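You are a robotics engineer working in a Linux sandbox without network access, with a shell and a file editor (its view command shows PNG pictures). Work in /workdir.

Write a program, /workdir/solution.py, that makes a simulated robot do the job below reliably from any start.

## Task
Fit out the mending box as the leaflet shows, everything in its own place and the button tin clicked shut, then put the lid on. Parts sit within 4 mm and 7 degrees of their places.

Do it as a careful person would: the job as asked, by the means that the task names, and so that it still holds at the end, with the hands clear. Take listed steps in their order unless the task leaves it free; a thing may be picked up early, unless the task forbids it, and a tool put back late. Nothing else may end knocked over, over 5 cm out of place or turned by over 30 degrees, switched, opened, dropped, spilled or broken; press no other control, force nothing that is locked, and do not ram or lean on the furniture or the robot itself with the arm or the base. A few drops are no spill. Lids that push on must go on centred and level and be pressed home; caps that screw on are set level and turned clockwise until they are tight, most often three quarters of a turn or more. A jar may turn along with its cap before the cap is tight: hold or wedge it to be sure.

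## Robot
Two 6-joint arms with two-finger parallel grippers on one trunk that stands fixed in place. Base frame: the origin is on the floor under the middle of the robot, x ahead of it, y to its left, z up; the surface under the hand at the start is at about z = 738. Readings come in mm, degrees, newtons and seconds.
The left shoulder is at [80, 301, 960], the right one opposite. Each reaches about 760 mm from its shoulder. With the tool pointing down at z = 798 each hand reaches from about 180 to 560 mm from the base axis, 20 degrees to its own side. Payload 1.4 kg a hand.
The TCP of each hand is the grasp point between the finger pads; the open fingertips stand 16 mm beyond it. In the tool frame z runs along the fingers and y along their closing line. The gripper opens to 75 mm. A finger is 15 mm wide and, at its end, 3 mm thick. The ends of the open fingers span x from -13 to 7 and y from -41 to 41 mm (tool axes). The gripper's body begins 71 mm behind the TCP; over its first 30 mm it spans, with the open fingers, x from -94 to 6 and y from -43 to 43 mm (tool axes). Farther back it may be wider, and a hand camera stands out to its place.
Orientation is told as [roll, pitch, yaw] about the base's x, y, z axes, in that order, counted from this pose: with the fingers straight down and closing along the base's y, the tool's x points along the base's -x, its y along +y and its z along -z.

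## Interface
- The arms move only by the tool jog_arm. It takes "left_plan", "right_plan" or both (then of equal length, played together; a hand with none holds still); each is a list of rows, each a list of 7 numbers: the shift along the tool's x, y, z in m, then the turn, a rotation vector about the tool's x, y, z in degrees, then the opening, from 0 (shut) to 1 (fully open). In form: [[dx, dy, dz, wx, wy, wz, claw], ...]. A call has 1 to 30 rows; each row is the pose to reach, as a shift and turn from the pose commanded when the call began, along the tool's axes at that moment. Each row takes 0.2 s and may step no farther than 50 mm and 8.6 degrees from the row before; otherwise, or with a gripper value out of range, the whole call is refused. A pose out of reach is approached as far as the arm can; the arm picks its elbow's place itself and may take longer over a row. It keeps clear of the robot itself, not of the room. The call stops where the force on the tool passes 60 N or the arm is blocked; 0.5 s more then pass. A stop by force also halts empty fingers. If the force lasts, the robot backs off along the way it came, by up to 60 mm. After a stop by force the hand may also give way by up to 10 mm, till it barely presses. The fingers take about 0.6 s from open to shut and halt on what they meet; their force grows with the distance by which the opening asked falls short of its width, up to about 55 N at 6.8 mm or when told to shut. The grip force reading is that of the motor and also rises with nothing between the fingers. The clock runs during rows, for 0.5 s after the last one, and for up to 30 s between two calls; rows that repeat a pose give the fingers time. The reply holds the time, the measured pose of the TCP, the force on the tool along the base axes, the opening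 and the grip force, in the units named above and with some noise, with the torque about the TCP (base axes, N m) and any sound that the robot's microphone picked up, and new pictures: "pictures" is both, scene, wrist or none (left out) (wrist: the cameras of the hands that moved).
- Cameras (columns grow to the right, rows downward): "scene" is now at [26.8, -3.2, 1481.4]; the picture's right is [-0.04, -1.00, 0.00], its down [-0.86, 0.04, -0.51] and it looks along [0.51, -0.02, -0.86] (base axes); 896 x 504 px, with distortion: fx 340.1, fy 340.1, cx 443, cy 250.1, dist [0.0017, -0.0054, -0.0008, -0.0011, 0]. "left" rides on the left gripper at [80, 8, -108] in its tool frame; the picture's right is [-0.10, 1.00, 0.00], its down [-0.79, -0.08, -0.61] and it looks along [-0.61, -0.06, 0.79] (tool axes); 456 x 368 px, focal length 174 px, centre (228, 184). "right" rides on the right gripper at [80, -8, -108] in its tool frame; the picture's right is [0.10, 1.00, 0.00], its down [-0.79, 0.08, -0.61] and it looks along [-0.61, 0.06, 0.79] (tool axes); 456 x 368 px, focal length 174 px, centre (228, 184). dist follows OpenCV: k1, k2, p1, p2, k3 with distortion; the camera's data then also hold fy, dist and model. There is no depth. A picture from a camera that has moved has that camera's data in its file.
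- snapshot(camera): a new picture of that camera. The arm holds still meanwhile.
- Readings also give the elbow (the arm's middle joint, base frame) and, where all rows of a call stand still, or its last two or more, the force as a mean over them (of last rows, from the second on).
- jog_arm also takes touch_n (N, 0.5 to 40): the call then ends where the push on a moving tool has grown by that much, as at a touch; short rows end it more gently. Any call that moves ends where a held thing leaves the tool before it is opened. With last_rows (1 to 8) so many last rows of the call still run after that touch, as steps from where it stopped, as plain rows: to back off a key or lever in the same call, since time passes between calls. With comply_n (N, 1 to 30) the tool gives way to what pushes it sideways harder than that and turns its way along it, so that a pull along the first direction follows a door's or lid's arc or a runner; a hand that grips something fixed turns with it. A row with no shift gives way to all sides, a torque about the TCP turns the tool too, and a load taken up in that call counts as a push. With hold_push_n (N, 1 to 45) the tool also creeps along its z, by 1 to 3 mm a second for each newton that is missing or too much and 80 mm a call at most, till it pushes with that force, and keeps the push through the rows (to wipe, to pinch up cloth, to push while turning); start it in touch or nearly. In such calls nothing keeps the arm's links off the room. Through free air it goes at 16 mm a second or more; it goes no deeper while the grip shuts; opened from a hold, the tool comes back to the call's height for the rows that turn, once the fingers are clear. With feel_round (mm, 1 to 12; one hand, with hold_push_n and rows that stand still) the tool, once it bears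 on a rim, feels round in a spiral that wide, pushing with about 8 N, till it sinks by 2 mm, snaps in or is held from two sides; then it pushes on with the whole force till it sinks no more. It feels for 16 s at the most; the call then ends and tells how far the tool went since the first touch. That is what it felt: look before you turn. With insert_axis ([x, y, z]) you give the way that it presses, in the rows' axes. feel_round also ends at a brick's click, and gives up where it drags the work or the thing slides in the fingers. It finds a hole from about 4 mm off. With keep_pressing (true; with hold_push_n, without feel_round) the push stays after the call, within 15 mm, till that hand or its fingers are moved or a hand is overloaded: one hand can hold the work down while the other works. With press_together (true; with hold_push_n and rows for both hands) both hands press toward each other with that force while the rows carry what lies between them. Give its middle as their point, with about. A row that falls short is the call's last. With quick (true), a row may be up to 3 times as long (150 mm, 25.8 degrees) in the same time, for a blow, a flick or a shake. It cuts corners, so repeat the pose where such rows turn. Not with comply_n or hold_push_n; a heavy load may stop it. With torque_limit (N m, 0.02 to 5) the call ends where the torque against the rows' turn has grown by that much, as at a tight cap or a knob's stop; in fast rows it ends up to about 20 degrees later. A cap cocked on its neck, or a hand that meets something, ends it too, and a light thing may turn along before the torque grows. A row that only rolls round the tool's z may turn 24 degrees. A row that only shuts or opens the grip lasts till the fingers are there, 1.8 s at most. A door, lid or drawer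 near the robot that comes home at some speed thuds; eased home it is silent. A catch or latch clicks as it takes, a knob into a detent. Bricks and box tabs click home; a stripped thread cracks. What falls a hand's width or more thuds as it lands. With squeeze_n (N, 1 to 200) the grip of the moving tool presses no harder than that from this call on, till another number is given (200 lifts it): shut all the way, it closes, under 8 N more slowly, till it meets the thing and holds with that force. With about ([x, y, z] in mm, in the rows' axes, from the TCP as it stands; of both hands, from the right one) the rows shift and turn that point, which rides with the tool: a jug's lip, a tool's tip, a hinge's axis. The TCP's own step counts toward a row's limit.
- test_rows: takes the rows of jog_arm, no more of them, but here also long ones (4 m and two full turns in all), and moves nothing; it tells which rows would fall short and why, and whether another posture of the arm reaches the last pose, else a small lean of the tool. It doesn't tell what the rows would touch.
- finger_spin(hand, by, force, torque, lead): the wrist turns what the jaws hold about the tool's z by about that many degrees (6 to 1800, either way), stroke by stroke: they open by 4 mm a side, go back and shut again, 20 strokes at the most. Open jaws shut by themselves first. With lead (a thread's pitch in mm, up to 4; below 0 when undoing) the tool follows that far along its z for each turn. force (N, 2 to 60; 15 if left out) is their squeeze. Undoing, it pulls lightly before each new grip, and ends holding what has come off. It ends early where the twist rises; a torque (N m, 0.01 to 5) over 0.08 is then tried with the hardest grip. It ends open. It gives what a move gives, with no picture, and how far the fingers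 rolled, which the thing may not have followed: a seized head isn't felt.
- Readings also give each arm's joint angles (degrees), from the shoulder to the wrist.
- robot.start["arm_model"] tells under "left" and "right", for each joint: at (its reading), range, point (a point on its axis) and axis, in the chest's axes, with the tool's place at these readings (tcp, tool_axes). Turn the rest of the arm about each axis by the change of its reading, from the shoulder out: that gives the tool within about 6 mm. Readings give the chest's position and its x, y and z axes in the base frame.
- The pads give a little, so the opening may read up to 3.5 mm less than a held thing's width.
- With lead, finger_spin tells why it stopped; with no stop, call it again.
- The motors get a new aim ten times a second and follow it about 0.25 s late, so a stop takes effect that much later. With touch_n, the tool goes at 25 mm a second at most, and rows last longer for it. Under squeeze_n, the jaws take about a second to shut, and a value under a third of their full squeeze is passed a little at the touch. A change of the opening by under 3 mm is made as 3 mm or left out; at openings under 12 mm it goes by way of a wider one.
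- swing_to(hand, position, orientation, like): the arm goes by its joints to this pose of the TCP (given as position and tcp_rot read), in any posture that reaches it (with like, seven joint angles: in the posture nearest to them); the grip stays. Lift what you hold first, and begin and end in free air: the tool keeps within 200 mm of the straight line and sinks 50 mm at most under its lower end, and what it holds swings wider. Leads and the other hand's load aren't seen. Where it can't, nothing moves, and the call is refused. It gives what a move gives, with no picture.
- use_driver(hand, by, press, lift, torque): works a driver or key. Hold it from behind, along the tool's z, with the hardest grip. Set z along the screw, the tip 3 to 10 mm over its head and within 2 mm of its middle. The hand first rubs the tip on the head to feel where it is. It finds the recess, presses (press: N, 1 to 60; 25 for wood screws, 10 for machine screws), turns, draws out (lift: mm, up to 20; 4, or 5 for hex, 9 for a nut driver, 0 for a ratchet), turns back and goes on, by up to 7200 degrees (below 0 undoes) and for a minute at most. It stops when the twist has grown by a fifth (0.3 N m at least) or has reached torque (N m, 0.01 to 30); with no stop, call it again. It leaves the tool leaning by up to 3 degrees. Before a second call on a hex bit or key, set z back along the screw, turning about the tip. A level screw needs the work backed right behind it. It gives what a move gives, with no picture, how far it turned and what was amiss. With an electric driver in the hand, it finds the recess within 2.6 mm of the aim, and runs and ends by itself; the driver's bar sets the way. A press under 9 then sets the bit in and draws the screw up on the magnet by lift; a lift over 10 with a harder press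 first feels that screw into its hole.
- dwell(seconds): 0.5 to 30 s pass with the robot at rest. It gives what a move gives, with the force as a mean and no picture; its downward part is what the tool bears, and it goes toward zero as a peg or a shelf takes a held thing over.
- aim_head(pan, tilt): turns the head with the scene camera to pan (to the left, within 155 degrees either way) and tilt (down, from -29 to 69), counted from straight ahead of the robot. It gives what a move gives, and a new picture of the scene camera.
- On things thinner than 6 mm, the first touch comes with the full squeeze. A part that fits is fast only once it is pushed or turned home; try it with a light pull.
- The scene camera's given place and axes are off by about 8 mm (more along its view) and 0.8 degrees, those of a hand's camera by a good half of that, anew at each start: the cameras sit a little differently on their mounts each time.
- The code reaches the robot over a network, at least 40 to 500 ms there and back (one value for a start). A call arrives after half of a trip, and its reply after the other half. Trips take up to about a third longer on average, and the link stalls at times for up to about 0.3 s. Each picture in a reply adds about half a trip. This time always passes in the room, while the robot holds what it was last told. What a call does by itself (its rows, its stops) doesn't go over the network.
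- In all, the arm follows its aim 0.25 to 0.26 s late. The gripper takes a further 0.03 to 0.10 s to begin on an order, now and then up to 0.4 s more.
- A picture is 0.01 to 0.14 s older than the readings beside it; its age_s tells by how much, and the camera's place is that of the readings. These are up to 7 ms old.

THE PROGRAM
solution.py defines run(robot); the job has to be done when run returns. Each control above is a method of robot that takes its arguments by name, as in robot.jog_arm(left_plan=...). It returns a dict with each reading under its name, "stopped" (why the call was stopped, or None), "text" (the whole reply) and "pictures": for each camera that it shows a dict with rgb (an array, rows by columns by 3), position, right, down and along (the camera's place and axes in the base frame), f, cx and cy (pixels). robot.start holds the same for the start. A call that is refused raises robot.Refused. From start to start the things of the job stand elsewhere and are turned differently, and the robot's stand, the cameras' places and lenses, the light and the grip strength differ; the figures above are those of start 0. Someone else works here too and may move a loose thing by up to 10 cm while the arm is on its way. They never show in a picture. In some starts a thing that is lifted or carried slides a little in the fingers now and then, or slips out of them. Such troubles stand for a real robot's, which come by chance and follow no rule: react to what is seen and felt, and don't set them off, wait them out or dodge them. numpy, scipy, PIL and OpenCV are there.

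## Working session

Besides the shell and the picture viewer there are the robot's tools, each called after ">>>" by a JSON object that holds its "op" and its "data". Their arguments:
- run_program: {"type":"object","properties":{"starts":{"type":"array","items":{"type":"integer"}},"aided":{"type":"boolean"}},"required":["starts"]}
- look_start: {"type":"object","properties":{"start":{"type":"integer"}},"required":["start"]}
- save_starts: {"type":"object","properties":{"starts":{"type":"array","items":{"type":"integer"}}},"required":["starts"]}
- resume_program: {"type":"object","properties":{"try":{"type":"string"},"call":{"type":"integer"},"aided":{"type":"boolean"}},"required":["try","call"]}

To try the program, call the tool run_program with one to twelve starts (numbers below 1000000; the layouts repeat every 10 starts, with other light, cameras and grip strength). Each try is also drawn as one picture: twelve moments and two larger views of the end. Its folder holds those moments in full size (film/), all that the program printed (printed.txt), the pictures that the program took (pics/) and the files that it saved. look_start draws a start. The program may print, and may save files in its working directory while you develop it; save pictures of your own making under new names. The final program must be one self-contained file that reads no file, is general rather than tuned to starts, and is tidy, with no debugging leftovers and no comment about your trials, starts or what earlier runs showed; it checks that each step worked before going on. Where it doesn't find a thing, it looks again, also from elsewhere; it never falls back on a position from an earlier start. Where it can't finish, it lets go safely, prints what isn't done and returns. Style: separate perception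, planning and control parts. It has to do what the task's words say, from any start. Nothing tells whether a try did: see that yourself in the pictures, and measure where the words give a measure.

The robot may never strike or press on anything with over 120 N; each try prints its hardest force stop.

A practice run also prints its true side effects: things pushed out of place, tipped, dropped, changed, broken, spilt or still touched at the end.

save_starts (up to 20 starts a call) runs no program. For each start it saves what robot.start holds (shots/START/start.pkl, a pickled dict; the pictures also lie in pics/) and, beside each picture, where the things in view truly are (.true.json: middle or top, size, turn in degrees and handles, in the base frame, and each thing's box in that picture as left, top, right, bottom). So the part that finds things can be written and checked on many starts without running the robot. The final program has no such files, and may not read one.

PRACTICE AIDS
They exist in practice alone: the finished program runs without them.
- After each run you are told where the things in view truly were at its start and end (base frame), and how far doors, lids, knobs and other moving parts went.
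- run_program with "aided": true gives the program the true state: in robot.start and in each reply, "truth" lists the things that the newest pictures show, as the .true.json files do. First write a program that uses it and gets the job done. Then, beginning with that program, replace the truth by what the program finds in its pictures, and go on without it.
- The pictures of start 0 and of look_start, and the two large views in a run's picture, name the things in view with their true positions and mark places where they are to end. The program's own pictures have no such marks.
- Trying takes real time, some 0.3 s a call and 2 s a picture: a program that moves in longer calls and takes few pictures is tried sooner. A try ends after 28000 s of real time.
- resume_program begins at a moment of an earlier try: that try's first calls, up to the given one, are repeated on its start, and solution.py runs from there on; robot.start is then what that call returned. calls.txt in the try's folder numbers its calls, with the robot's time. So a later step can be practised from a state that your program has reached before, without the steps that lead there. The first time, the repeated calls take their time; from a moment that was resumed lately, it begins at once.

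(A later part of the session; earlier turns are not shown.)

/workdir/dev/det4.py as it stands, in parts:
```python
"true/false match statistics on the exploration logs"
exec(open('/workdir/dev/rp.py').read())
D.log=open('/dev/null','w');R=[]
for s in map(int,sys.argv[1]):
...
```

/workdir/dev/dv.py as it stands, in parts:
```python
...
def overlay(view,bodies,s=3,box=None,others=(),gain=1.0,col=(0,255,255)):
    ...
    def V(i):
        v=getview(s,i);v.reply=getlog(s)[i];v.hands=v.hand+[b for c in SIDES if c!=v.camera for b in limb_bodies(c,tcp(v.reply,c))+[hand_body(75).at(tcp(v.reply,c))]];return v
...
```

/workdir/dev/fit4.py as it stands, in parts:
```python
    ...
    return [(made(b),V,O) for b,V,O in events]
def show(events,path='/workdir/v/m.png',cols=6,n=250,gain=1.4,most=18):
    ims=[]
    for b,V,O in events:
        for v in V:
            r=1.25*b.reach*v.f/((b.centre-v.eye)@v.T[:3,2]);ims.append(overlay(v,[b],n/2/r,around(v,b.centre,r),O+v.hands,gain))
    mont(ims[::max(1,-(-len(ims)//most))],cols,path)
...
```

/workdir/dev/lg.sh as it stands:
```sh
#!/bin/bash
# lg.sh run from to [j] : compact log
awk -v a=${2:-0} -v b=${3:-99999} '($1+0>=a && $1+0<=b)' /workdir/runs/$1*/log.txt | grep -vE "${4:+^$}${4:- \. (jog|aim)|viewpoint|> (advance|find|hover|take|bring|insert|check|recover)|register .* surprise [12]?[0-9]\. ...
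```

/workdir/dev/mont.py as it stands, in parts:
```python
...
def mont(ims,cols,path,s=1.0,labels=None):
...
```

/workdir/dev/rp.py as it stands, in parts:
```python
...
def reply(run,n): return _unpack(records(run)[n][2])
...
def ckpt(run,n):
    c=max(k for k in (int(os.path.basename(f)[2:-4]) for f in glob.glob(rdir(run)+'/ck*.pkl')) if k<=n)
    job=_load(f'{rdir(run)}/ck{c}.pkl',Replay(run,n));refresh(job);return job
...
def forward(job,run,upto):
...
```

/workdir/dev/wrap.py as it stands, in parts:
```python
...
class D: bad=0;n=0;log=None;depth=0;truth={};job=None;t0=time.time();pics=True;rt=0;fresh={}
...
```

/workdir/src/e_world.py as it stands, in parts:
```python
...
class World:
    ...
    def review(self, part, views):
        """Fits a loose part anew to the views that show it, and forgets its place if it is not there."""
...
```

```bash
cd /workdir && X="path|register|viewp" W=230 dev/lg.sh 017 548 566 j; X="path|lower [01]\.|seen_thr|check_seat.*True" W=150 dev/lg.sh 017 567 | sed -E 's/terr.*//; s/  \[.*//' | head -80
```

```text
548  jog l 4 {'touch_n': 4} [359.7, 27.2, 809.0] F [0.0, -0.7, -0.6] w 51.9 stopped in row 4 (left hand): touch
549  jog l 2 {'touch_n': 4} [359.6, 27.7, 808.5] F [0.7, 0.2, 0.3] w 51.9 stopped in row 2 (left hand): touch
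550  jog l 2 {'touch_n': 4} [360.0, 27.6, 807.5] F [0.2, -0.4, 1.3] w 51.9 stopped in row 2 (left hand): touch
551  jog l 2 {'touch_n': 4} [360.0, 27.7, 807.4] F [0.0, -0.7, 2.1] w 51.9 stopped in row 2 (left hand): touch
551 lower 6.2
552  jog l 1 {'squeeze_n': 200} [360.2, 26.9, 807.4] F [-1.0, 0.9, -1.0] w 59.9 
553  jog l 7 [360.3, 27.5, 860.9] F [-0.5, 0.5, -0.7] w 59.9 
553 > press_home
554  jog r 12 [290.9, -141.4, 975.9] F [-1.1, 0.5, -0.7] w 74.9 
555  jog r 9 [332.6, -291.8, 974.4] F [0.9, 0.3, 1.2] w 74.9 
556  jog l 11 [359.5, 29.9, 832.0] F [0.5, 0.2, 0.2] w 0.0 
557  jog l 5 {'touch_n': 4} [358.8, 29.6, 821.8] F [-1.2, 0.6, 0.2] w 0.0 stopped in row 4 (left hand): touch
558  jog l 3 {'touch_n': 4} [357.8, 29.2, 821.6] F [-0.6, 0.2, 0.8] w 0.0 stopped in row 2 (left hand): touch
559  jog l 3 {'touch_n': 4} [357.7, 29.5, 821.8] F [-1.0, 0.4, -0.1] w 0.0 stopped in row 3 (left hand): touch
559 lower 12.9
560  jog l 12 {'hold_push_n': 15, 'insert_axis': [0.0, -0.0, 1.0]} [357.0, 28.9, 819.2] F [1.0, 0.9, 15.5] w 0.0 
561  jog l 12 {'hold_push_n': 1, 'insert_axis': [0.0, -0.0, 1.0]} [357.7, 28.6, 821.7] F [-0.5, 0.8, 0.4] w 0.0 
562  jog l 1 [357.7, 28.6, 821.7] F [-1.0, 1.1, 1.5] w 0.0 
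563  jog l 3 {'touch_n': 4} [357.6, 28.7, 821.8] F [-0.7, 0.9, 0.3] w 0.0 stopped in row 2 (left hand): touch
563 lower 12.8
564  jog l 12 {'hold_push_n': 30, 'insert_axis': [0.0, -0.0, 1.0]} [354.7, 30.0, 814.1] F [1.5, 1.9, 29.3] w 0.0 heard: snap
565  jog l 12 {'hold_push_n': 1, 'insert_axis': [0.0, -0.0, 1.0]} [358.3, 28.6, 820.4] F [-0.8, 0.9, 0.6] w 0.0 
566  jog l 1 [358.3, 28.6, 820.4] F [-1.4, 0.2, 0.5] w 0.0 
567 lower 11.8
572 ATTEMPT darning mushroom 0 real 418 cpu 5
575 review darning mushroom True [452.2 370 780.6] tilt 0 cert 0.52 
575 review tape measure False [362.9 345.8 773.1] tilt 90 cert 0.58 
575 pick darning mushroom cost 1.7 left [450 372 804] tilt 22 width 42 stations 1
578 register left agr 0.68 surprise 34.4 box [410.4 14.9 741.3 -109]
578 review darning mushroom True [451.6 369.1 780.5] tilt 0 cert 0.57 
581 review darning mushroom True [452.4 367 780.1] tilt 0 cert 0.52 
584 put cost 1.0 [367 -66 807] tilt 23 onward 0.0 tilt 0
587 in_hand darning mushroom agr 0.74 moved(tool) [0.5 0.6 -2.6 -0.8 0.4 0.4] off seat [-2.9 -0 80.9 0.7 0.1 -0.4]
589 in_hand darning mushroom agr 0.70 moved(tool) [-0 0.2 0.2 -0 -0.1 -0] off seat [-0.7 1.1 26.9 0.2 -0.3 -0.1]
594 lower 3.8
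597 ATTEMPT tape measure 0 real 485 cpu 11
600 review tape measure True [364.6 346.9 772.7] tilt 90 cert 0.60 
603 review tape measure True [364.1 345.7 773.1] tilt 90 cert 0.65 
603 pick tape measure cost 2.2 left [363 346 792] tilt 7 width 18 stations 1
605 register left agr 0.76 surprise 38.9 box [410.5 14.7 741.3 -109]
605 review tape measure True [364.4 345.7 773] tilt 90 cert 0.64 
607 lower -0.1
608 register left agr 0.64 surprise 47.5 box [410.5 14.7 741.3 -109]
608 review tape measure True [360.9 348.1 774.7] tilt 90 cert 0.53 
609 lower -0.7
611 put cost 1.7 [326 -53 796] tilt 7 onward 0.0 tilt 90
616 in_hand tape measure agr 0.70 moved(tool) [-0.7 0.7 -0.6 -0.1 -0 0] off seat [-1.2 -2.4 79.6 -0.2 -0.3 -0.4]
618 in_hand tape measure agr 0.57 moved(tool) [-0.3 -0.2 0.9 -0 -0 0] off seat [-1.8 -0.1 17.5 -0.1 -0.2 -0.2]
622 lower 3.9
625 ATTEMPT box lid 0 real 551 cpu 16
625 > inspect
630 check_seat silver thimble False off [0.2 0.6 0.9 0.1 1.5 -0] [430.8 83.5 792.7] tilt 1 cert -0.35 
636 review box lid True [317.7 -344.6 779.5] tilt 0 cert 0.30 
636 pick box lid cost 0.9 right [317 -344 809] tilt 7 width 13 stations 1
639 review box lid True [319.1 -347.8 778.6] tilt 0 cert 0.32 
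642 review box lid True [318.3 -348.4 778.7] tilt 0 cert 0.29 
643 lower -0.0
645 put cost 0.5 [411 15 849] tilt 7 onward 0.0 tilt 0
649 register left agr 0.22 surprise inf box [410.2 15.1 741.3 -109.1]
649 register left agr 0.23 surprise inf box [410.2 15.1 741.3 -109.1]
649 register left agr 0.23 surprise inf box [410.2 15.1 741.3 -109.1]
649 register right agr 0.25 surprise inf box [410.2 15.1 741.3 -109.1]
649 register right agr 0.30 surprise inf box [410.2 15.1 741.3 -109.1]
649 register right agr 0.30 surprise inf box [410.2 15.1 741.3 -109.1]
649 in_hand box lid agr 0.72 moved(tool) [-10.8 -0.3 3.4 -0.3 -14.1 0.2] off seat [0.9 5 32.3 12.2 -3.7 -0.4]
649 put cost inf None
649 put cost inf None
649 MISHAP bring it cannot be put down as it is held
650 put cost inf None
650 MISHAP bring it cannot be put down as it is held
651 put cost inf None
651 MISHAP bring it cannot be put down as it is held
660 lower 14.9
662 ATTEMPT box lid 1.0 real 693 cpu 28
662 END ['box lid'] real 693 cpu 28
```

```bash
cd /workdir && X="path|register|viewp|put" W=200 dev/lg.sh 017 640 662 j; cat > /tmp/a.py <<'E'
exec(open('/workdir/dev/rp.py').read())
D.log=open('/dev/null','w')
job=ckpt('017',625);w=job.world;V=forward(job,'017',649);p=w.parts[-1]
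w.review(p,V[636]);w.review(p,V[636]+V[639])
for n in range(643,650): o=reply('017',n);print(n,o['right_torque'],o['right_contact_force'],o['right_tcp_rot'],o['right_grasp_force'],[(t['centre'],t['tilt']) for t in o.get('truth') or [] if 'box' in t['name'] and 'leaf' not in t['name']])
mont([overlay(v,[p]*(n<645),1.2,None,v.hands,1.3) for n in(636,639,642,649) for v in V[n]],3,'/workdir/v/m.png')
E
python /tmp/a.py
```

```text
640  jog r 1 [315.7, -350.0, 847.0] F [-0.8, -0.1, -0.9] w 32.8 
641  jog r 8 {'touch_n': 5} [315.1, -350.3, 809.2] F [0.0, -0.3, 0.0] w 32.8 
641 lower 0.4
642  jog r 1 {'pictures': 'wrist'} [315.1, -350.3, 809.2] F [0.2, -0.5, 0.7] w 32.8 
642 review box lid True [318.3 -348.4 778.7] tilt 0 cert 0.29 terr [3.3 -1.4 -2.3]
643  jog r 1 {'touch_n': 5} [314.9, -350.9, 808.9] F [0.3, 0.4, -0.4] w 32.8 
643 lower -0.0
644  jog r 1 {'squeeze_n': 55} [314.9, -351.4, 808.9] F [0.0, -0.1, 0.4] w 14.0 
645  jog r 9 [317.3, -350.8, 888.2] F [-0.5, -0.1, -11.2] w 14.0 
645 > bring
646  jog r 24 [418.0, -8.2, 901.4] F [2.4, 2.3, -7.9] w 14.0 
647  jog r 2 [403.1, 19.0, 888.8] F [-2.3, -3.3, -9.2] w 14.0 
648  jog l 24 [310.2, 195.9, 956.2] F [-0.2, -0.1, 1.5] w 74.6 
649  jog lr 1 {'pictures': 'wrist'} [403.7, 19.3, 889.6] F [-1.2, -1.9, -9.3] w 14.0 
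649 in_hand box lid agr 0.72 moved(tool) [-10.8 -0.3 3.4 -0.3 -14.1 0.2] off seat [0.9 5 32.3 12.2 -3.7 -0.4]  [3.1 0.2 -1.4]
649 > recover
650  jog r 4 [405.0, 20.0, 929.4] F [-2.6, -1.8, -9.7] w 14.0 
650 > bring
651  jog r 1 [407.1, 21.6, 929.3] F [-1.2, -1.8, -8.8] w 14.0 
651 > bring
652  jog r 18 {'touch_n': 3} [406.6, 22.0, 920.5] F [2.5, 2.2, -9.1] w 14.0 stopped in row 2 (right hand): touch
653  jog r 16 {'touch_n': 3} [405.5, 20.9, 892.3] F [-1.3, -1.2, -8.8] w 14.0 stopped in row 7 (right hand): touch
654  jog r 10 {'touch_n': 3} [404.5, 19.6, 887.1] F [0.5, 0.7, -7.4] w 14.0 stopped in row 2 (right hand): touch
655  jog r 9 {'touch_n': 3} [405.3, 21.0, 884.3] F [-0.9, 1.5, -5.6] w 14.0 stopped in row 2 (right hand): touch
656  jog r 8 {'touch_n': 3} [407.0, 24.0, 877.1] F [-0.5, -1.8, -8.7] w 14.0 stopped in row 3 (right hand): touch
657  jog r 7 {'touch_n': 3} [405.2, 21.0, 871.6] F [0.3, 1.7, -6.5] w 14.0 stopped in row 2 (right hand): touch
658  jog r 6 {'touch_n': 3} [405.3, 20.8, 861.8] F [-1.2, -0.7, -7.6] w 14.0 stopped in row 4 (right hand): touch
659  jog r 4 {'touch_n': 3} [404.5, 20.8, 860.0] F [-1.9, -2.6, -2.6] w 14.0 stopped in row 2 (right hand): touch
660  jog r 4 {'touch_n': 3} [404.5, 20.6, 859.8] F [2.8, 2.7, 3.6] w 14.0 stopped in row 2 (right hand): touch
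660 lower 14.9
661  jog r 1 {'squeeze_n': 200} [405.4, 20.9, 859.6] F [-0.8, -1.6, 0.5] w 22.0 
662  jog r 7 [405.6, 20.2, 914.2] F [-2.0, -0.8, -0.3] w 22.0 
662 ATTEMPT box lid 1.0 real 693 cpu 28
662 END ['box lid'] real 693 cpu 28
643 [-0.01, -0.01, -0.01] [0.3, 0.4, -0.4] [-2.3, -9.6, -15.9] 0.1 [([408.0, 14.0, 772.0], 0), ([315.0, -347.0, 781.0], 0)]
644 [0.06, -0.07, 0.06] [0.0, -0.1, 0.4] [-2.4, -9.6, -15.9] 57.0 [([408.0, 14.0, 772.0], 0), ([315.0, -347.0, 781.0], 0)]
645 [0.03, -0.15, 0.04] [-0.5, -0.1, -11.2] [-2.1, -10.0, -15.9] 57.0 [([408.0, 14.0, 772.0], 0), ([324.0, -349.0, 858.0], 16)]
646 [-0.04, 0.01, 0.01] [2.4, 2.3, -7.9] [-2.3, -8.7, 64.6] 57.0 [([408.0, 14.0, 772.0], 0), ([421.0, -10.0, 865.0], 15)]
647 [-0.08, 0.02, -0.03] [-2.3, -3.3, -9.2] [-2.5, -7.4, 71.0] 57.1 [([414.0, 24.0, 772.0], 0), ([406.0, 13.0, 853.0], 12)]
648 [-0.09, -0.03, -0.01] [-0.7, -1.5, -8.6] [-2.5, -7.6, 70.8] 56.5 [([414.0, 24.0, 772.0], 0), ([406.0, 13.0, 853.0], 12)]
649 [-0.09, 0.01, -0.07] [-1.2, -1.9, -9.3] [-2.5, -7.6, 70.8] 57.3 [([414.0, 24.0, 772.0], 0), ([406.0, 13.0, 853.0], 12)]
```

View /workdir/v/m.png

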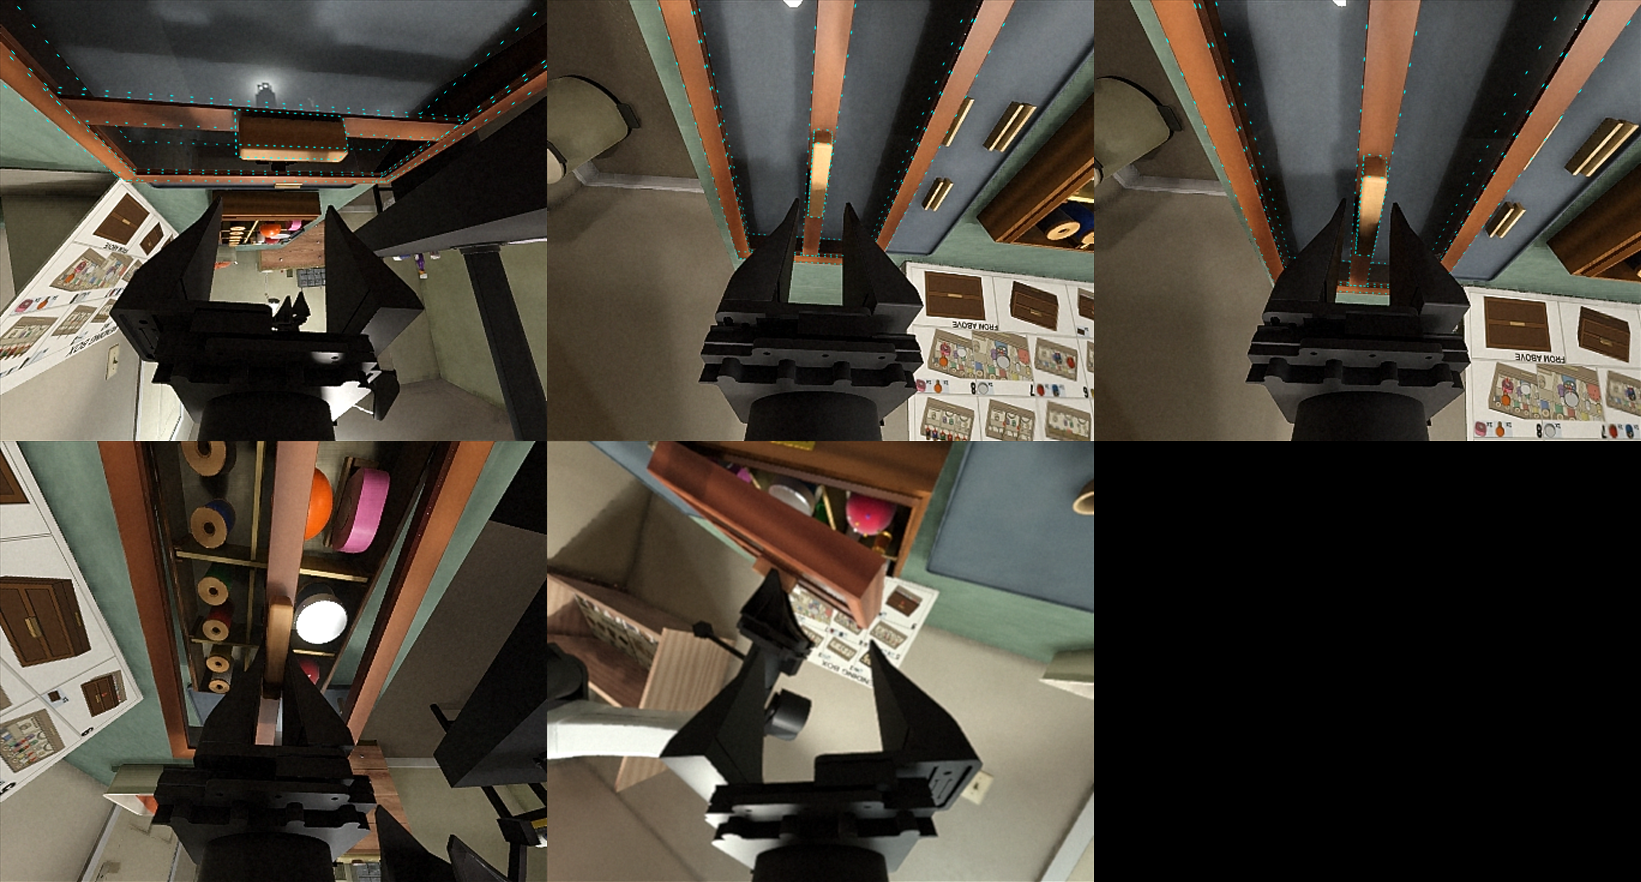

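```bash
cd /workdir && cat > /tmp/a.py <<'E'
exec(open('/workdir/dev/rp.py').read())
for n in range(650,663): o=reply('017',n);print(n,o['right_position'],o['right_torque'],o['right_contact_force'][2],o['right_tcp_rot'],[(t['centre'],t['tilt']) for t in o.get('truth') or [] if 'box' in t['name'] and 'leaf' not in t['name']])
E
python /tmp/a.py
```

```text
650 [405.0, 20.0, 929.4] [-0.05, -0.02, 0.01] -9.7 [-2.7, -7.9, 70.8] [([414.0, 24.0, 772.0], 0), ([408.0, 15.0, 893.0], 13)]
651 [407.1, 21.6, 929.3] [-0.04, -0.01, -0.01] -8.8 [-2.7, -8.0, 70.8] [([414.0, 24.0, 772.0], 0), ([410.0, 17.0, 893.0], 13)]
652 [406.6, 22.0, 920.5] [-0.04, 0.0, 0.0] -9.1 [-2.5, -7.6, 70.8] [([414.0, 24.0, 772.0], 0), ([409.0, 17.0, 883.0], 12)]
653 [405.5, 20.9, 892.3] [-0.11, 0.0, -0.07] -8.8 [-2.3, -7.1, 70.7] [([414.0, 24.0, 772.0], 0), ([408.0, 15.0, 856.0], 12)]
654 [404.5, 19.6, 887.1] [-0.3, 0.02, 0.02] -7.4 [-2.4, -6.9, 70.6] [([414.0, 24.0, 772.0], 0), ([407.0, 14.0, 851.0], 11)]
655 [405.3, 21.0, 884.3] [-0.38, 0.03, -0.12] -5.6 [-2.6, -7.3, 70.5] [([414.0, 25.0, 772.0], 0), ([407.0, 16.0, 849.0], 11)]
656 [407.0, 24.0, 877.1] [-0.05, 0.01, 0.01] -8.7 [-2.9, -7.8, 69.8] [([410.0, 27.0, 772.0], 0), ([410.0, 16.0, 841.0], 8)]
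657 [405.2, 21.0, 871.6] [-0.25, 0.07, -0.03] -6.5 [-2.7, -7.0, 69.9] [([410.0, 28.0, 772.0], 0), ([407.0, 12.0, 836.0], 6)]
658 [405.3, 20.8, 861.8] [-0.24, -0.08, 0.02] -7.6 [-2.6, -6.7, 69.9] [([410.0, 28.0, 772.0], 0), ([406.0, 12.0, 827.0], 2)]
659 [404.5, 20.8, 860.0] [0.11, -0.18, 0.0] -2.6 [-2.6, -6.6, 70.1] [([410.0, 28.0, 772.0], 0), ([406.0, 12.0, 826.0], 1)]
660 [404.5, 20.6, 859.8] [-0.31, 0.16, 0.09] 3.6 [-2.6, -6.6, 70.1] [([410.0, 28.0, 772.0], 0), ([406.0, 12.0, 826.0], 1)]
661 [405.4, 20.9, 859.6] [-0.02, 0.0, -0.02] 0.5 [-2.6, -6.9, 70.1] [([410.0, 28.0, 772.0], 0), ([406.0, 12.0, 826.0], 1)]
662 [405.6, 20.2, 914.2] [0.03, 0.0, 0.02] -0.3 [-2.6, -6.3, 69.1] [([410.0, 28.0, 772.0], 0), ([406.0, 12.0, 826.0], 1)]
```

```bash
cd /workdir && wc -l src/*.py && cat src/g_control.py
```

```text
   338 src/a_geometry.py
   299 src/b_models.py
   201 src/c_vision.py
   203 src/c_vision2.py
   146 src/d_calibration.py
   379 src/e_world.py
   274 src/f_planning.py
   480 src/g_control.py
  2320 total


# ======================================================================================
# Control
# ======================================================================================

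HOVER = 7.0
TAPS = np.vstack([np.zeros((2, 3)), 1.6 * ring(3), -2.6 * ring(3)])


class Mishap(Exception):
    """A step has not gone as planned."""


class Load:
    """A part in a hand; grip is the tool's pose in the part's frame and width the opening that it takes."""

    def __init__(self, side, part, grip, width):
        self.side, self.part, self.grip, self.width = side, part, grip, width


class Arms:
    """Moves the hands to true poses and takes their pictures."""

    def __init__(self, robot, world, planner):
        self.robot, self.world, self.planner, self.reply = robot, world, planner, robot.start
        self.commanded = {side: tool_read(robot.start, side) for side in SIDES}
        self.opening = dict.fromkeys(SIDES, FULL_OPENING)
        self.load, self.clicked = None, False

    def tool(self, side):
        return self.world.calibration.true_tool(side, tool_read(self.reply, side))

    def tools(self):
        return {side: self.tool(side) for side in SIDES}

    def width(self, side):
        return self.reply[side + "_grip_width"]

    def jog(self, plans, **options):
        """Plays rows through the readings given for each hand; returns whether the call ended early."""
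        for side, readings in plans.items():
            steps = [difference(inverse(self.commanded[side]) @ T, np.eye(4)) for T in readings]
            options[side + "_plan"] = [np.r_[step[:3] / 1000, step[3:], self.opening[side] / FULL_OPENING].tolist() for step in steps]
        self.reply = self.robot.jog_arm(**options)
        self.clicked |= "click" in self.reply["text"]
        ended = bool(self.reply["stopped"]) or "out of reach" in self.reply["text"]
        for side, readings in plans.items():
            read = tool_read(self.reply, side)
            for T in (readings[:1] if ended else readings) + [read]:
                self.world.calibration.travelled(side, T)
            if "row's line" in self.reply["text"]:
                way, gone = (difference(T, self.commanded[side])[:3] for T in (readings[-1], read))
                read = between(self.commanded[side], readings[-1], np.clip(gone @ way / max(way @ way, 1e-6), 0, 1))
            self.commanded[side] = read if ended else readings[-1]
        self.mind_load()
        return ended

    def mind_load(self):
        load = self.load
        if load:
            load.part.T = self.tool(load.side) @ inverse(load.grip)
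            if self.width(load.side) < 0.4 * load.width:
                load.part.forget()
                self.load = None
                raise Mishap("it slipped out of the fingers")

    def follow(self, side, tools, step=30.0, **options):
        """Moves through true poses in rows of at most so many mm; returns whether it was stopped."""
        ahead = [reachable(side, self.world.calibration.reading_for(side, tool)) for tool in tools]
        while ahead:
            readings = []
            for last, T in zip([self.commanded[side]] + ahead, ahead):
                rows = int(np.ceil((np.linalg.norm(difference(T, last).reshape(2, 3), axis=1) / (step, 6.5)).max()))
                readings += [between(last, T, (k + 1) / rows) for k in range(rows)]
            if readings and self.jog({side: readings[:24]}, **options):
                return True
            ahead = readings[24:]
        return False

    def slide(self, side, tool, step=12.0, **options):
        return self.follow(side, [tool], step, **options)

    def lower(self, side, tool, force):
        """Moves down to a pose until something resists; returns how far above the pose it has ended."""
        height = self.tool(side)[2, 3]
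        while self.slide(side, tool, 5.0, touch_n=force) and self.tool(side)[2, 3] < height - 0.8:
            height = self.tool(side)[2, 3]
        return self.tool(side)[2, 3] - tool[2, 3]

    def travel(self, side, goal):
        """Goes over the things to a pose, after taking the other arm out of the way if need be."""
        points = hand_points(round(max(self.width(side), self.opening[side])))
        if self.load and self.load.side == side:
            points = np.vstack([points, self.load.part.at(inverse(self.load.grip)).outward(self.load.part.corners)])
        poses, room = self.planner.path(side, self.tools(), goal, points)
        for azimuth in (0, 60):
            if room <= 18:
                self.draw_in(other(side), azimuth)
                poses, room = self.planner.path(side, self.tools(), goal, points)
        if room < 0:
            raise Mishap("there is no clear way for the hand")
        if self.follow(side, poses[1:]):
            raise Mishap("the arm met something on its way")

    def draw_in(self, side, azimuth):
        """Takes an empty hand high and near its shoulder, and at least so many degrees round to its own side."""
        if self.load and self.load.side == side:
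            return
        joints, outward = joints_for(side, self.tool(side)), OUTWARD[side]
        for goal in drawn_in(side, joints[0], joints[5]), drawn_in(side, outward * max(outward * joints[0], azimuth), joints[5] / 2):
            self.follow(side, self.planner.path(side, self.tools(), goal, hand_points(FULL_OPENING))[0][1:], 45.0)

    def set_fingers(self, side, opening, squeeze=200):
        self.opening[side] = min(opening, FULL_OPENING)
        self.jog({side: [self.commanded[side]]}, squeeze_n=squeeze)

    def look(self, *sides):
        """Views of the hands' cameras, taken at one moment; the pause also shows where the hands come to rest."""
        self.jog({side: [self.commanded[side]] for side in sides}, pictures="wrist")
        for side in sides:
            self.commanded[side] = between(self.commanded[side], tool_read(self.reply, side), 0.4)
        return [self.world.view(self.reply, side) for side in sides]

    def overview(self):
        """Views of the whole table from the head, with the arms out of the way."""
        for side in SIDES:
            self.draw_in(side, 88)
        return [self.world.view(self.robot.aim_head(pan=pan, tilt=56), "scene") for pan in (30, -15)]


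class Job:
    """Puts the parts in, step by step, and sees to it that each has got to its place."""

    TRIES = 7

    def __init__(self, robot):
        self.world = World(robot.start)
        self.planner = Planner(self.world)
        self.arms = Arms(robot, self.world, self.planner)

    # ---- looking

    def look(self, *sides):
        """Views of the hands' cameras, set right by the box where they show it."""
        world, views = self.world, self.arms.look(*sides)
        for view in views:
            if world.overlooks_box(view):
                self.take_bearing(view)
        return [world.place_camera(view) for view in views]

    def take_bearing(self, view):
        """Registers a view; if it does not fit, then either the arm is off or the box has moved."""
        world = self.world
        for distance in (0.7, 3):
            if not world.register(view, 2 * (distance > 1)):
                world.calibration.arm_may_be_off(view.camera)
                world.calibration.box_may_have_moved(distance)
                continue
            return True
        return world.register(view, 2)

    def go_to_see(self, body, sides=SIDES, eyes=(), margin=18.0, busy=()):
        """Takes the better placed of some hands to where it sees a body; returns that hand, or None."""
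        tools = self.arms.tools()
        _, tool, side = min(((*self.planner.viewpoint(side, tools, body, eyes, margin, busy), side) for side in sides), key=lambda o: o[0])
        if tool is None:
            return None
        self.arms.opening[side] = FULL_OPENING
        self.arms.travel(side, tool)
        return side

    def view_of(self, body, views=(), sides=SIDES):
        """A list with one more view of a body, unless no hand can get to see it."""
        side = self.go_to_see(body, sides, [view.eye for view in views])
        return [*views, *(self.look(side) if side else ())]

    def get_bearings(self):
        """Finds the box, learns the errors of arms and cameras from views of it, and then finds all else."""
        world, overview = self.world, self.arms.overview()
        if not world.find_box(overview):
            raise Mishap("the box was not found")
        world.balance_colours(overview)
        world.survey(overview)
        for side in SIDES[::-1]:
            views = []
            while len(views) < 7 and self.go_to_see(world.box, [side], [view.eye for view in views], 45 if len(views) < 3 else 20):
                views += self.arms.look(side)
                if len(views) == 3:
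                    world.calibration.mount_camera(side, views)
                for view in views if len(views) >= 3 else ():
                    view.registered or world.register(view, 7, 100)
            if sum(view.registered for view in views) < 3:
                raise Mishap(f"the {side} hand's camera does not make out the box")
            world.balance_colours([world.place_camera(view) for view in views])
        world.calibration.fix_frame()
        world.survey(overview)
        self.search_overview(overview)

    def search_overview(self, overview):
        for view in overview:
            self.world.search_for([part for part in self.world.parts if part.certainty < SURE and not part.seated], [view])

    def examine(self, part, side=None):
        """Looks closely at a loose part and its neighbours; returns the views, or none if the part is not there."""
        world, views = self.world, []
        sides = [side or min(SIDES, key=lambda s: length(part.centre - SHOULDERS[s]))]
        for count in range(4):
            views = self.view_of(part, views, sides)
            found = world.review(part, views)
            if part.T is None:
                return []
            plain = part.certainty > SURE and abs(part.T[2, 2]) > 0.99
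            if found and (abs(world.notch_side(part, views)) > 0.6 if part.notch else plain or count > 0):
                break
        for neighbour in world.neighbours(part):
            if not neighbour.seated and length(neighbour.centre - part.centre) < part.reach + neighbour.reach + 45:
                world.review(neighbour, views)
        if part.notch and world.notch_side(part, views) < 0:
            part.T = part.T @ spin(180)
        return views

    def search(self, part, place):
        """Looks for the missing parts with a hand over a place, or with the head if there is no place."""
        world = self.world
        if place is None:
            return self.search_overview(self.arms.overview())
        for view in self.view_of(part.at(part.standing(np.eye(4), (*place[:2], world.ground(place))))):
            world.search_for([missing for missing in world.parts if missing.T is None], [view])

    def find(self, part):
        """Views that show a part where it now is. The longer it has to be searched for, the less is asked of a match."""
        places = [part.last_seen] * (part.last_seen is not None) + [None, *self.world.lookouts(), None]
        credit, part.examined = 0.0, []
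        for count in range(len(places) + 1):
            if part.T is not None:
                guess, views = part.centre, self.examine(part)
                part.examined.append(part.centre if views else guess)
                doubts = sum(length(part.examined[-1] - letdown) < 20 for letdown in part.letdowns)
                if views and part.certainty * 0.75 ** doubts > credit:
                    credit, match = part.certainty * 0.75 ** doubts, (part.T, part.certainty, views)
            if credit > 0.8 * SURE * max(1 - count / 12, 0) or count == len(places):
                break
            part.forget()
            self.search(part, places[count])
        part.examined = []
        if not credit:
            raise Mishap("it was not found")
        part.T, part.certainty, views = match
        return views

    # ---- handling

    def hover(self, part, aside, views):
        """Plans a grip and takes a hand over it, again if the view from there shows that the plan does not hold."""
        world, arms, planner = self.world, self.arms, self.planner
        for _ in range(3):
            cost, side, tool, width, stations = planner.pick(part, aside)
            if not np.isfinite(cost):
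                raise Mishap("no hand can get it to its place")
            planned, risk = part.T, planner.risk(part, tool, width)
            arms.opening[side] = planner.opening_for(part, tool, width)
            arms.travel(side, raised(tool, max(45, part.outward(part.corners)[:, 2].max() + 40 - tool[2, 3])))
            if not world.review(part, views[-2:] + self.look(side)):
                raise Mishap("it is no longer where it was")
            tool = part.likest(part.T, planned) @ inverse(planned) @ tool
            shift, turn = part.gap(part.T, planned)
            if shift < 8 and turn < 20 and planner.risk(part, tool, width) < 1.5 * risk + 3:
                return side, tool, width, stations
        raise Mishap("it keeps moving")

    def take(self, part, side, tool, width, views):
        """Picks a part up with a planned grip, which is aimed anew once the fingers are round it."""
        world, arms = self.world, self.arms
        planned, grip = part.T, inverse(part.T) @ tool
        leeway = max(14 - min(length(point - grip[:3, 3]) for point, _, _ in part.pinches), 4)
        arms.slide(side, raised(tool, arms.tool(side)[2, 3] - tool[2, 3] - 8))
        short = arms.lower(side, tool, 5)
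        if short > leeway:
            raise Mishap("the fingers met something")
        world.review(part, views[-1:] + self.look(side))
        if part.T is None or part.gap(part.T, planned)[0] > 8 or part.gap(part.T, planned)[1] > 20:
            raise Mishap("it is no longer where it was")
        tool = raised(part.likest(part.T, planned) @ grip, (short + 1) * (short > 2))
        arms.lower(side, tool, 5)
        arms.set_fingers(side, 0, part.squeeze)
        if not width - 4.5 < arms.width(side) < width + 3 or arms.width(side) < 0.4:
            arms.set_fingers(side, arms.width(side) + PLAY + width * (arms.width(side) < width))
            raise Mishap("the fingers did not close on it as they should")
        arms.load = Load(side, part, inverse(part.likest(part.T, planned)) @ arms.tool(side), arms.width(side))
        part.seated, part.letdowns = False, []
        arms.slide(side, raised(tool, max(world.table + CEILING - part.foot, 20)), 10.0)

    def sight_load(self, watcher):
        """Finds how the held part sits in the fingers; returns by how many mm that differs from what was thought."""
        load = self.arms.load
        views = self.look(*filter(None, (watcher, load.side)))
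        self.arms.mind_load()
        body = self.world.in_hand(load.part, self.arms.tool(load.side), views) or load.part
        shift, turn = load.part.gap(body.T, load.part.T)
        load.part.T, load.grip = body.T, inverse(body.T) @ self.arms.tool(load.side)
        return shift + np.radians(turn) * body.reach

    def watcher_for(self, station, *others):
        """Takes the free hand to where it sees the mouth of a holder differently from the carrying hand and others."""
        arms, load = self.arms, self.arms.load
        eyes = [carry(arms.tool(side), self.world.calibration.mounts[side][:3, 3]) for side in (load.side, *filter(None, others))]
        busy = [arms.tool(load.side), self.aim(station.T, station.mouth + HOVER), self.aim(station.T, station.mouth / 2)]
        return self.go_to_see(load.part.at(raised(station.T, station.mouth + HOVER)), [other(load.side)], eyes, busy=busy)

    def bring(self, stations):
        """Carries the held part over the best of some stations; returns that one and the hand that watches."""
        arms, load, watcher = self.arms, self.arms.load, None
        for _ in range(3):
            cost, station, tool = self.planner.put(load.part, load.side, load.grip, load.width, stations)
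            if cost > 6 * REGRIP and len(stations) == 1:
                stations = stations + self.planner.stopovers(load.part, stations[0])
                cost, station, tool = self.planner.put(load.part, load.side, load.grip, load.width, stations)
            if tool is None:
                raise Mishap("it cannot be put down as it is held")
            arms.travel(load.side, raised(tool, max(self.world.table + CEILING - load.part.at(station.T).foot, station.mouth + 15)))
            watcher = self.watcher_for(station) if station.mouth else None
            if self.sight_load(watcher) < 8:
                break
        return station, watcher

    def aim(self, target, height):
        """The pose of the tool that has the held part so high over a target."""
        load = self.arms.load
        return raised(load.part.likest(target, load.part.T), height) @ load.grip

    def insert(self, station, watcher):
        """Lines the held part up over its holder and lowers it in; while it meets the rim, it tries a little to the side."""
        world, arms, side = self.world, self.arms, self.arms.load.side
        seat = inverse(world.box.T) @ station.T if station.onward else arms.load.part.seat
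        for attempt, offset in enumerate(TAPS):
            if attempt == 3:
                watcher = self.watcher_for(station, watcher) or watcher
            for _ in range(3):
                arms.slide(side, self.aim(world.box.T @ seat, station.mouth + HOVER))
                if self.sight_load(watcher) < 2:
                    break
            target = moved(world.box.T @ seat, offset)
            arms.slide(side, self.aim(target, station.mouth + 4))
            short = arms.lower(side, self.aim(target, -4), 4) - 4
            if arms.load.part.lid and short < 7:
                return
            if 2.5 < short < station.mouth - 5:
                short = arms.lower(side, raised(arms.tool(side), -short - 8), 10) - 8
            if short < 3.5:
                return
            world.calibration.box_may_have_moved(0.3)
            arms.slide(side, raised(arms.tool(side), max(station.mouth - short, 0) + HOVER))
        raise Mishap("it does not go into its holder")

    def let_go(self):
        """Opens the fingers a little and lifts them clear."""
        arms, load = self.arms, self.arms.load
        arms.load = None
        arms.set_fingers(load.side, load.width + 0.7 * PLAY)
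        arms.slide(load.side, raised(arms.tool(load.side), 55), 8.0)

    def set_down(self, target):
        self.arms.slide(self.arms.load.side, self.aim(target, 12))
        self.arms.lower(self.arms.load.side, self.aim(target, -4), 2)
        self.let_go()

    def press_home(self, part):
        """Presses on the middle of a lid, harder and harder until it clicks."""
        arms = self.arms
        side, tool = self.planner.press(part)
        if tool is None:
            raise Mishap("no hand can press on it")
        arms.opening[side], arms.clicked = 0, False
        arms.travel(side, raised(tool, 15))
        for force in (15, 30, 45):
            if not arms.clicked:
                arms.lower(side, raised(tool, -8), 4)
                arms.jog({side: [arms.commanded[side]] * 12}, hold_push_n=force, insert_axis=(-tool[2, :3]).tolist())
                arms.jog({side: [arms.commanded[side]] * 12}, hold_push_n=1, insert_axis=(-tool[2, :3]).tolist())
                arms.slide(side, raised(tool, 5))
        arms.slide(side, raised(tool, 50))

    def check(self, part, views=()):
        """Whether a part is seen in its place; it is looked at from more sides before it counts as out of it."""
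        for _ in range(3):
            if views and self.world.check_seat(part, views[-2:]):
                return True
            views = self.view_of(part.at(self.world.seat(part)), views)
        return bool(views) and self.world.check_seat(part, views[-2:])

    def advance(self, part, aside=False):
        """Takes a part up once and puts it into its seat or, failing that, where it is better placed for it."""
        if part is self.world.parts[-1] and not self.inspect():
            raise Mishap("the box is not ready for it")
        views = self.find(part)
        culprit = None if aside else self.planner.hindrance(part)
        if culprit:
            return self.advance(culprit, True)
        part.letdowns.append(part.centre)
        side, tool, width, stations = self.hover(part, aside, views)
        self.take(part, side, tool, width, views)
        station, watcher = self.bring(stations)
        if not station.mouth:
            return self.set_down(station.T)
        self.insert(station, watcher)
        self.let_go()
        self.world.calibration.box_may_have_moved(0.3)
        if not station.onward:
            if part.lid:
                self.press_home(part)
            if not self.check(part, self.look(*filter(None, (watcher, side)))):
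                raise Mishap("it does not sit in its place")

    def recover(self):
        """Puts down what is held: on a free spot or, failing that, on whatever is under it."""
        arms = self.arms
        for _ in range(2):
            with contextlib.suppress(Mishap):
                if load := arms.load:
                    arms.slide(load.side, raised(arms.tool(load.side), max(self.world.table + CEILING - load.part.foot, 1)))
                    self.set_down(self.bring(self.planner.dumps(load.part))[0].T)
        with contextlib.suppress(Mishap):
            if load := arms.load:
                arms.lower(load.side, raised(arms.tool(load.side), self.world.table - load.part.foot), 3)
                self.let_go()

    # ---- the job as a whole

    def attempt(self, part):
        part.failures += 0.25
        try:
            self.advance(part)
        except Mishap as mishap:
            part.failures, part.trouble = part.failures + 0.75, str(mishap)
            self.recover()

    def urgency(self, part):
        """Within a step, parts that are easy to get at come first, and of those the ones with the longest way."""
        if part.T is None:
            return int(part.failures), True, 0.0
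        return int(part.failures), self.planner.difficulty(part) > 3 * REGRIP, -length(self.world.seat(part)[:3, 3] - part.centre)

    def next_part(self):
        """The part to go on with, if any; a lid waits until all before it is in."""
        complete = True
        for step in self.world.steps:
            pending = [part for part in step if not part.seated and part.failures < self.TRIES and (complete or not part.lid)]
            if pending:
                return min(pending, key=self.urgency)
            complete &= all(part.seated for part in step)
        return None

    def inspect(self):
        """Whether all parts are still seen in their places, before the box is closed."""
        views = self.view_of(self.world.box, self.view_of(self.world.box))
        return all([self.check(part, views) for part in self.world.parts[:-1] if part.paint != "tin"])

    def fit_out(self):
        while part := self.next_part():
            self.attempt(part)

    def finish(self):
        """Takes the hands clear, and tells what is not done."""
        self.recover()
        for side in SIDES:
            self.arms.draw_in(side, 30)
        for part in self.world.parts:
            if not part.seated:
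                print(f"Not done: the {part.name} is not in its place ({part.trouble}).")


def run(robot):
    job = Job(robot)
    try:
        job.get_bearings()
        job.fit_out()
    except (Mishap, robot.Refused) as trouble:
        print(f"Not done: the mending box is not fitted out ({trouble}).")
    job.finish()
```

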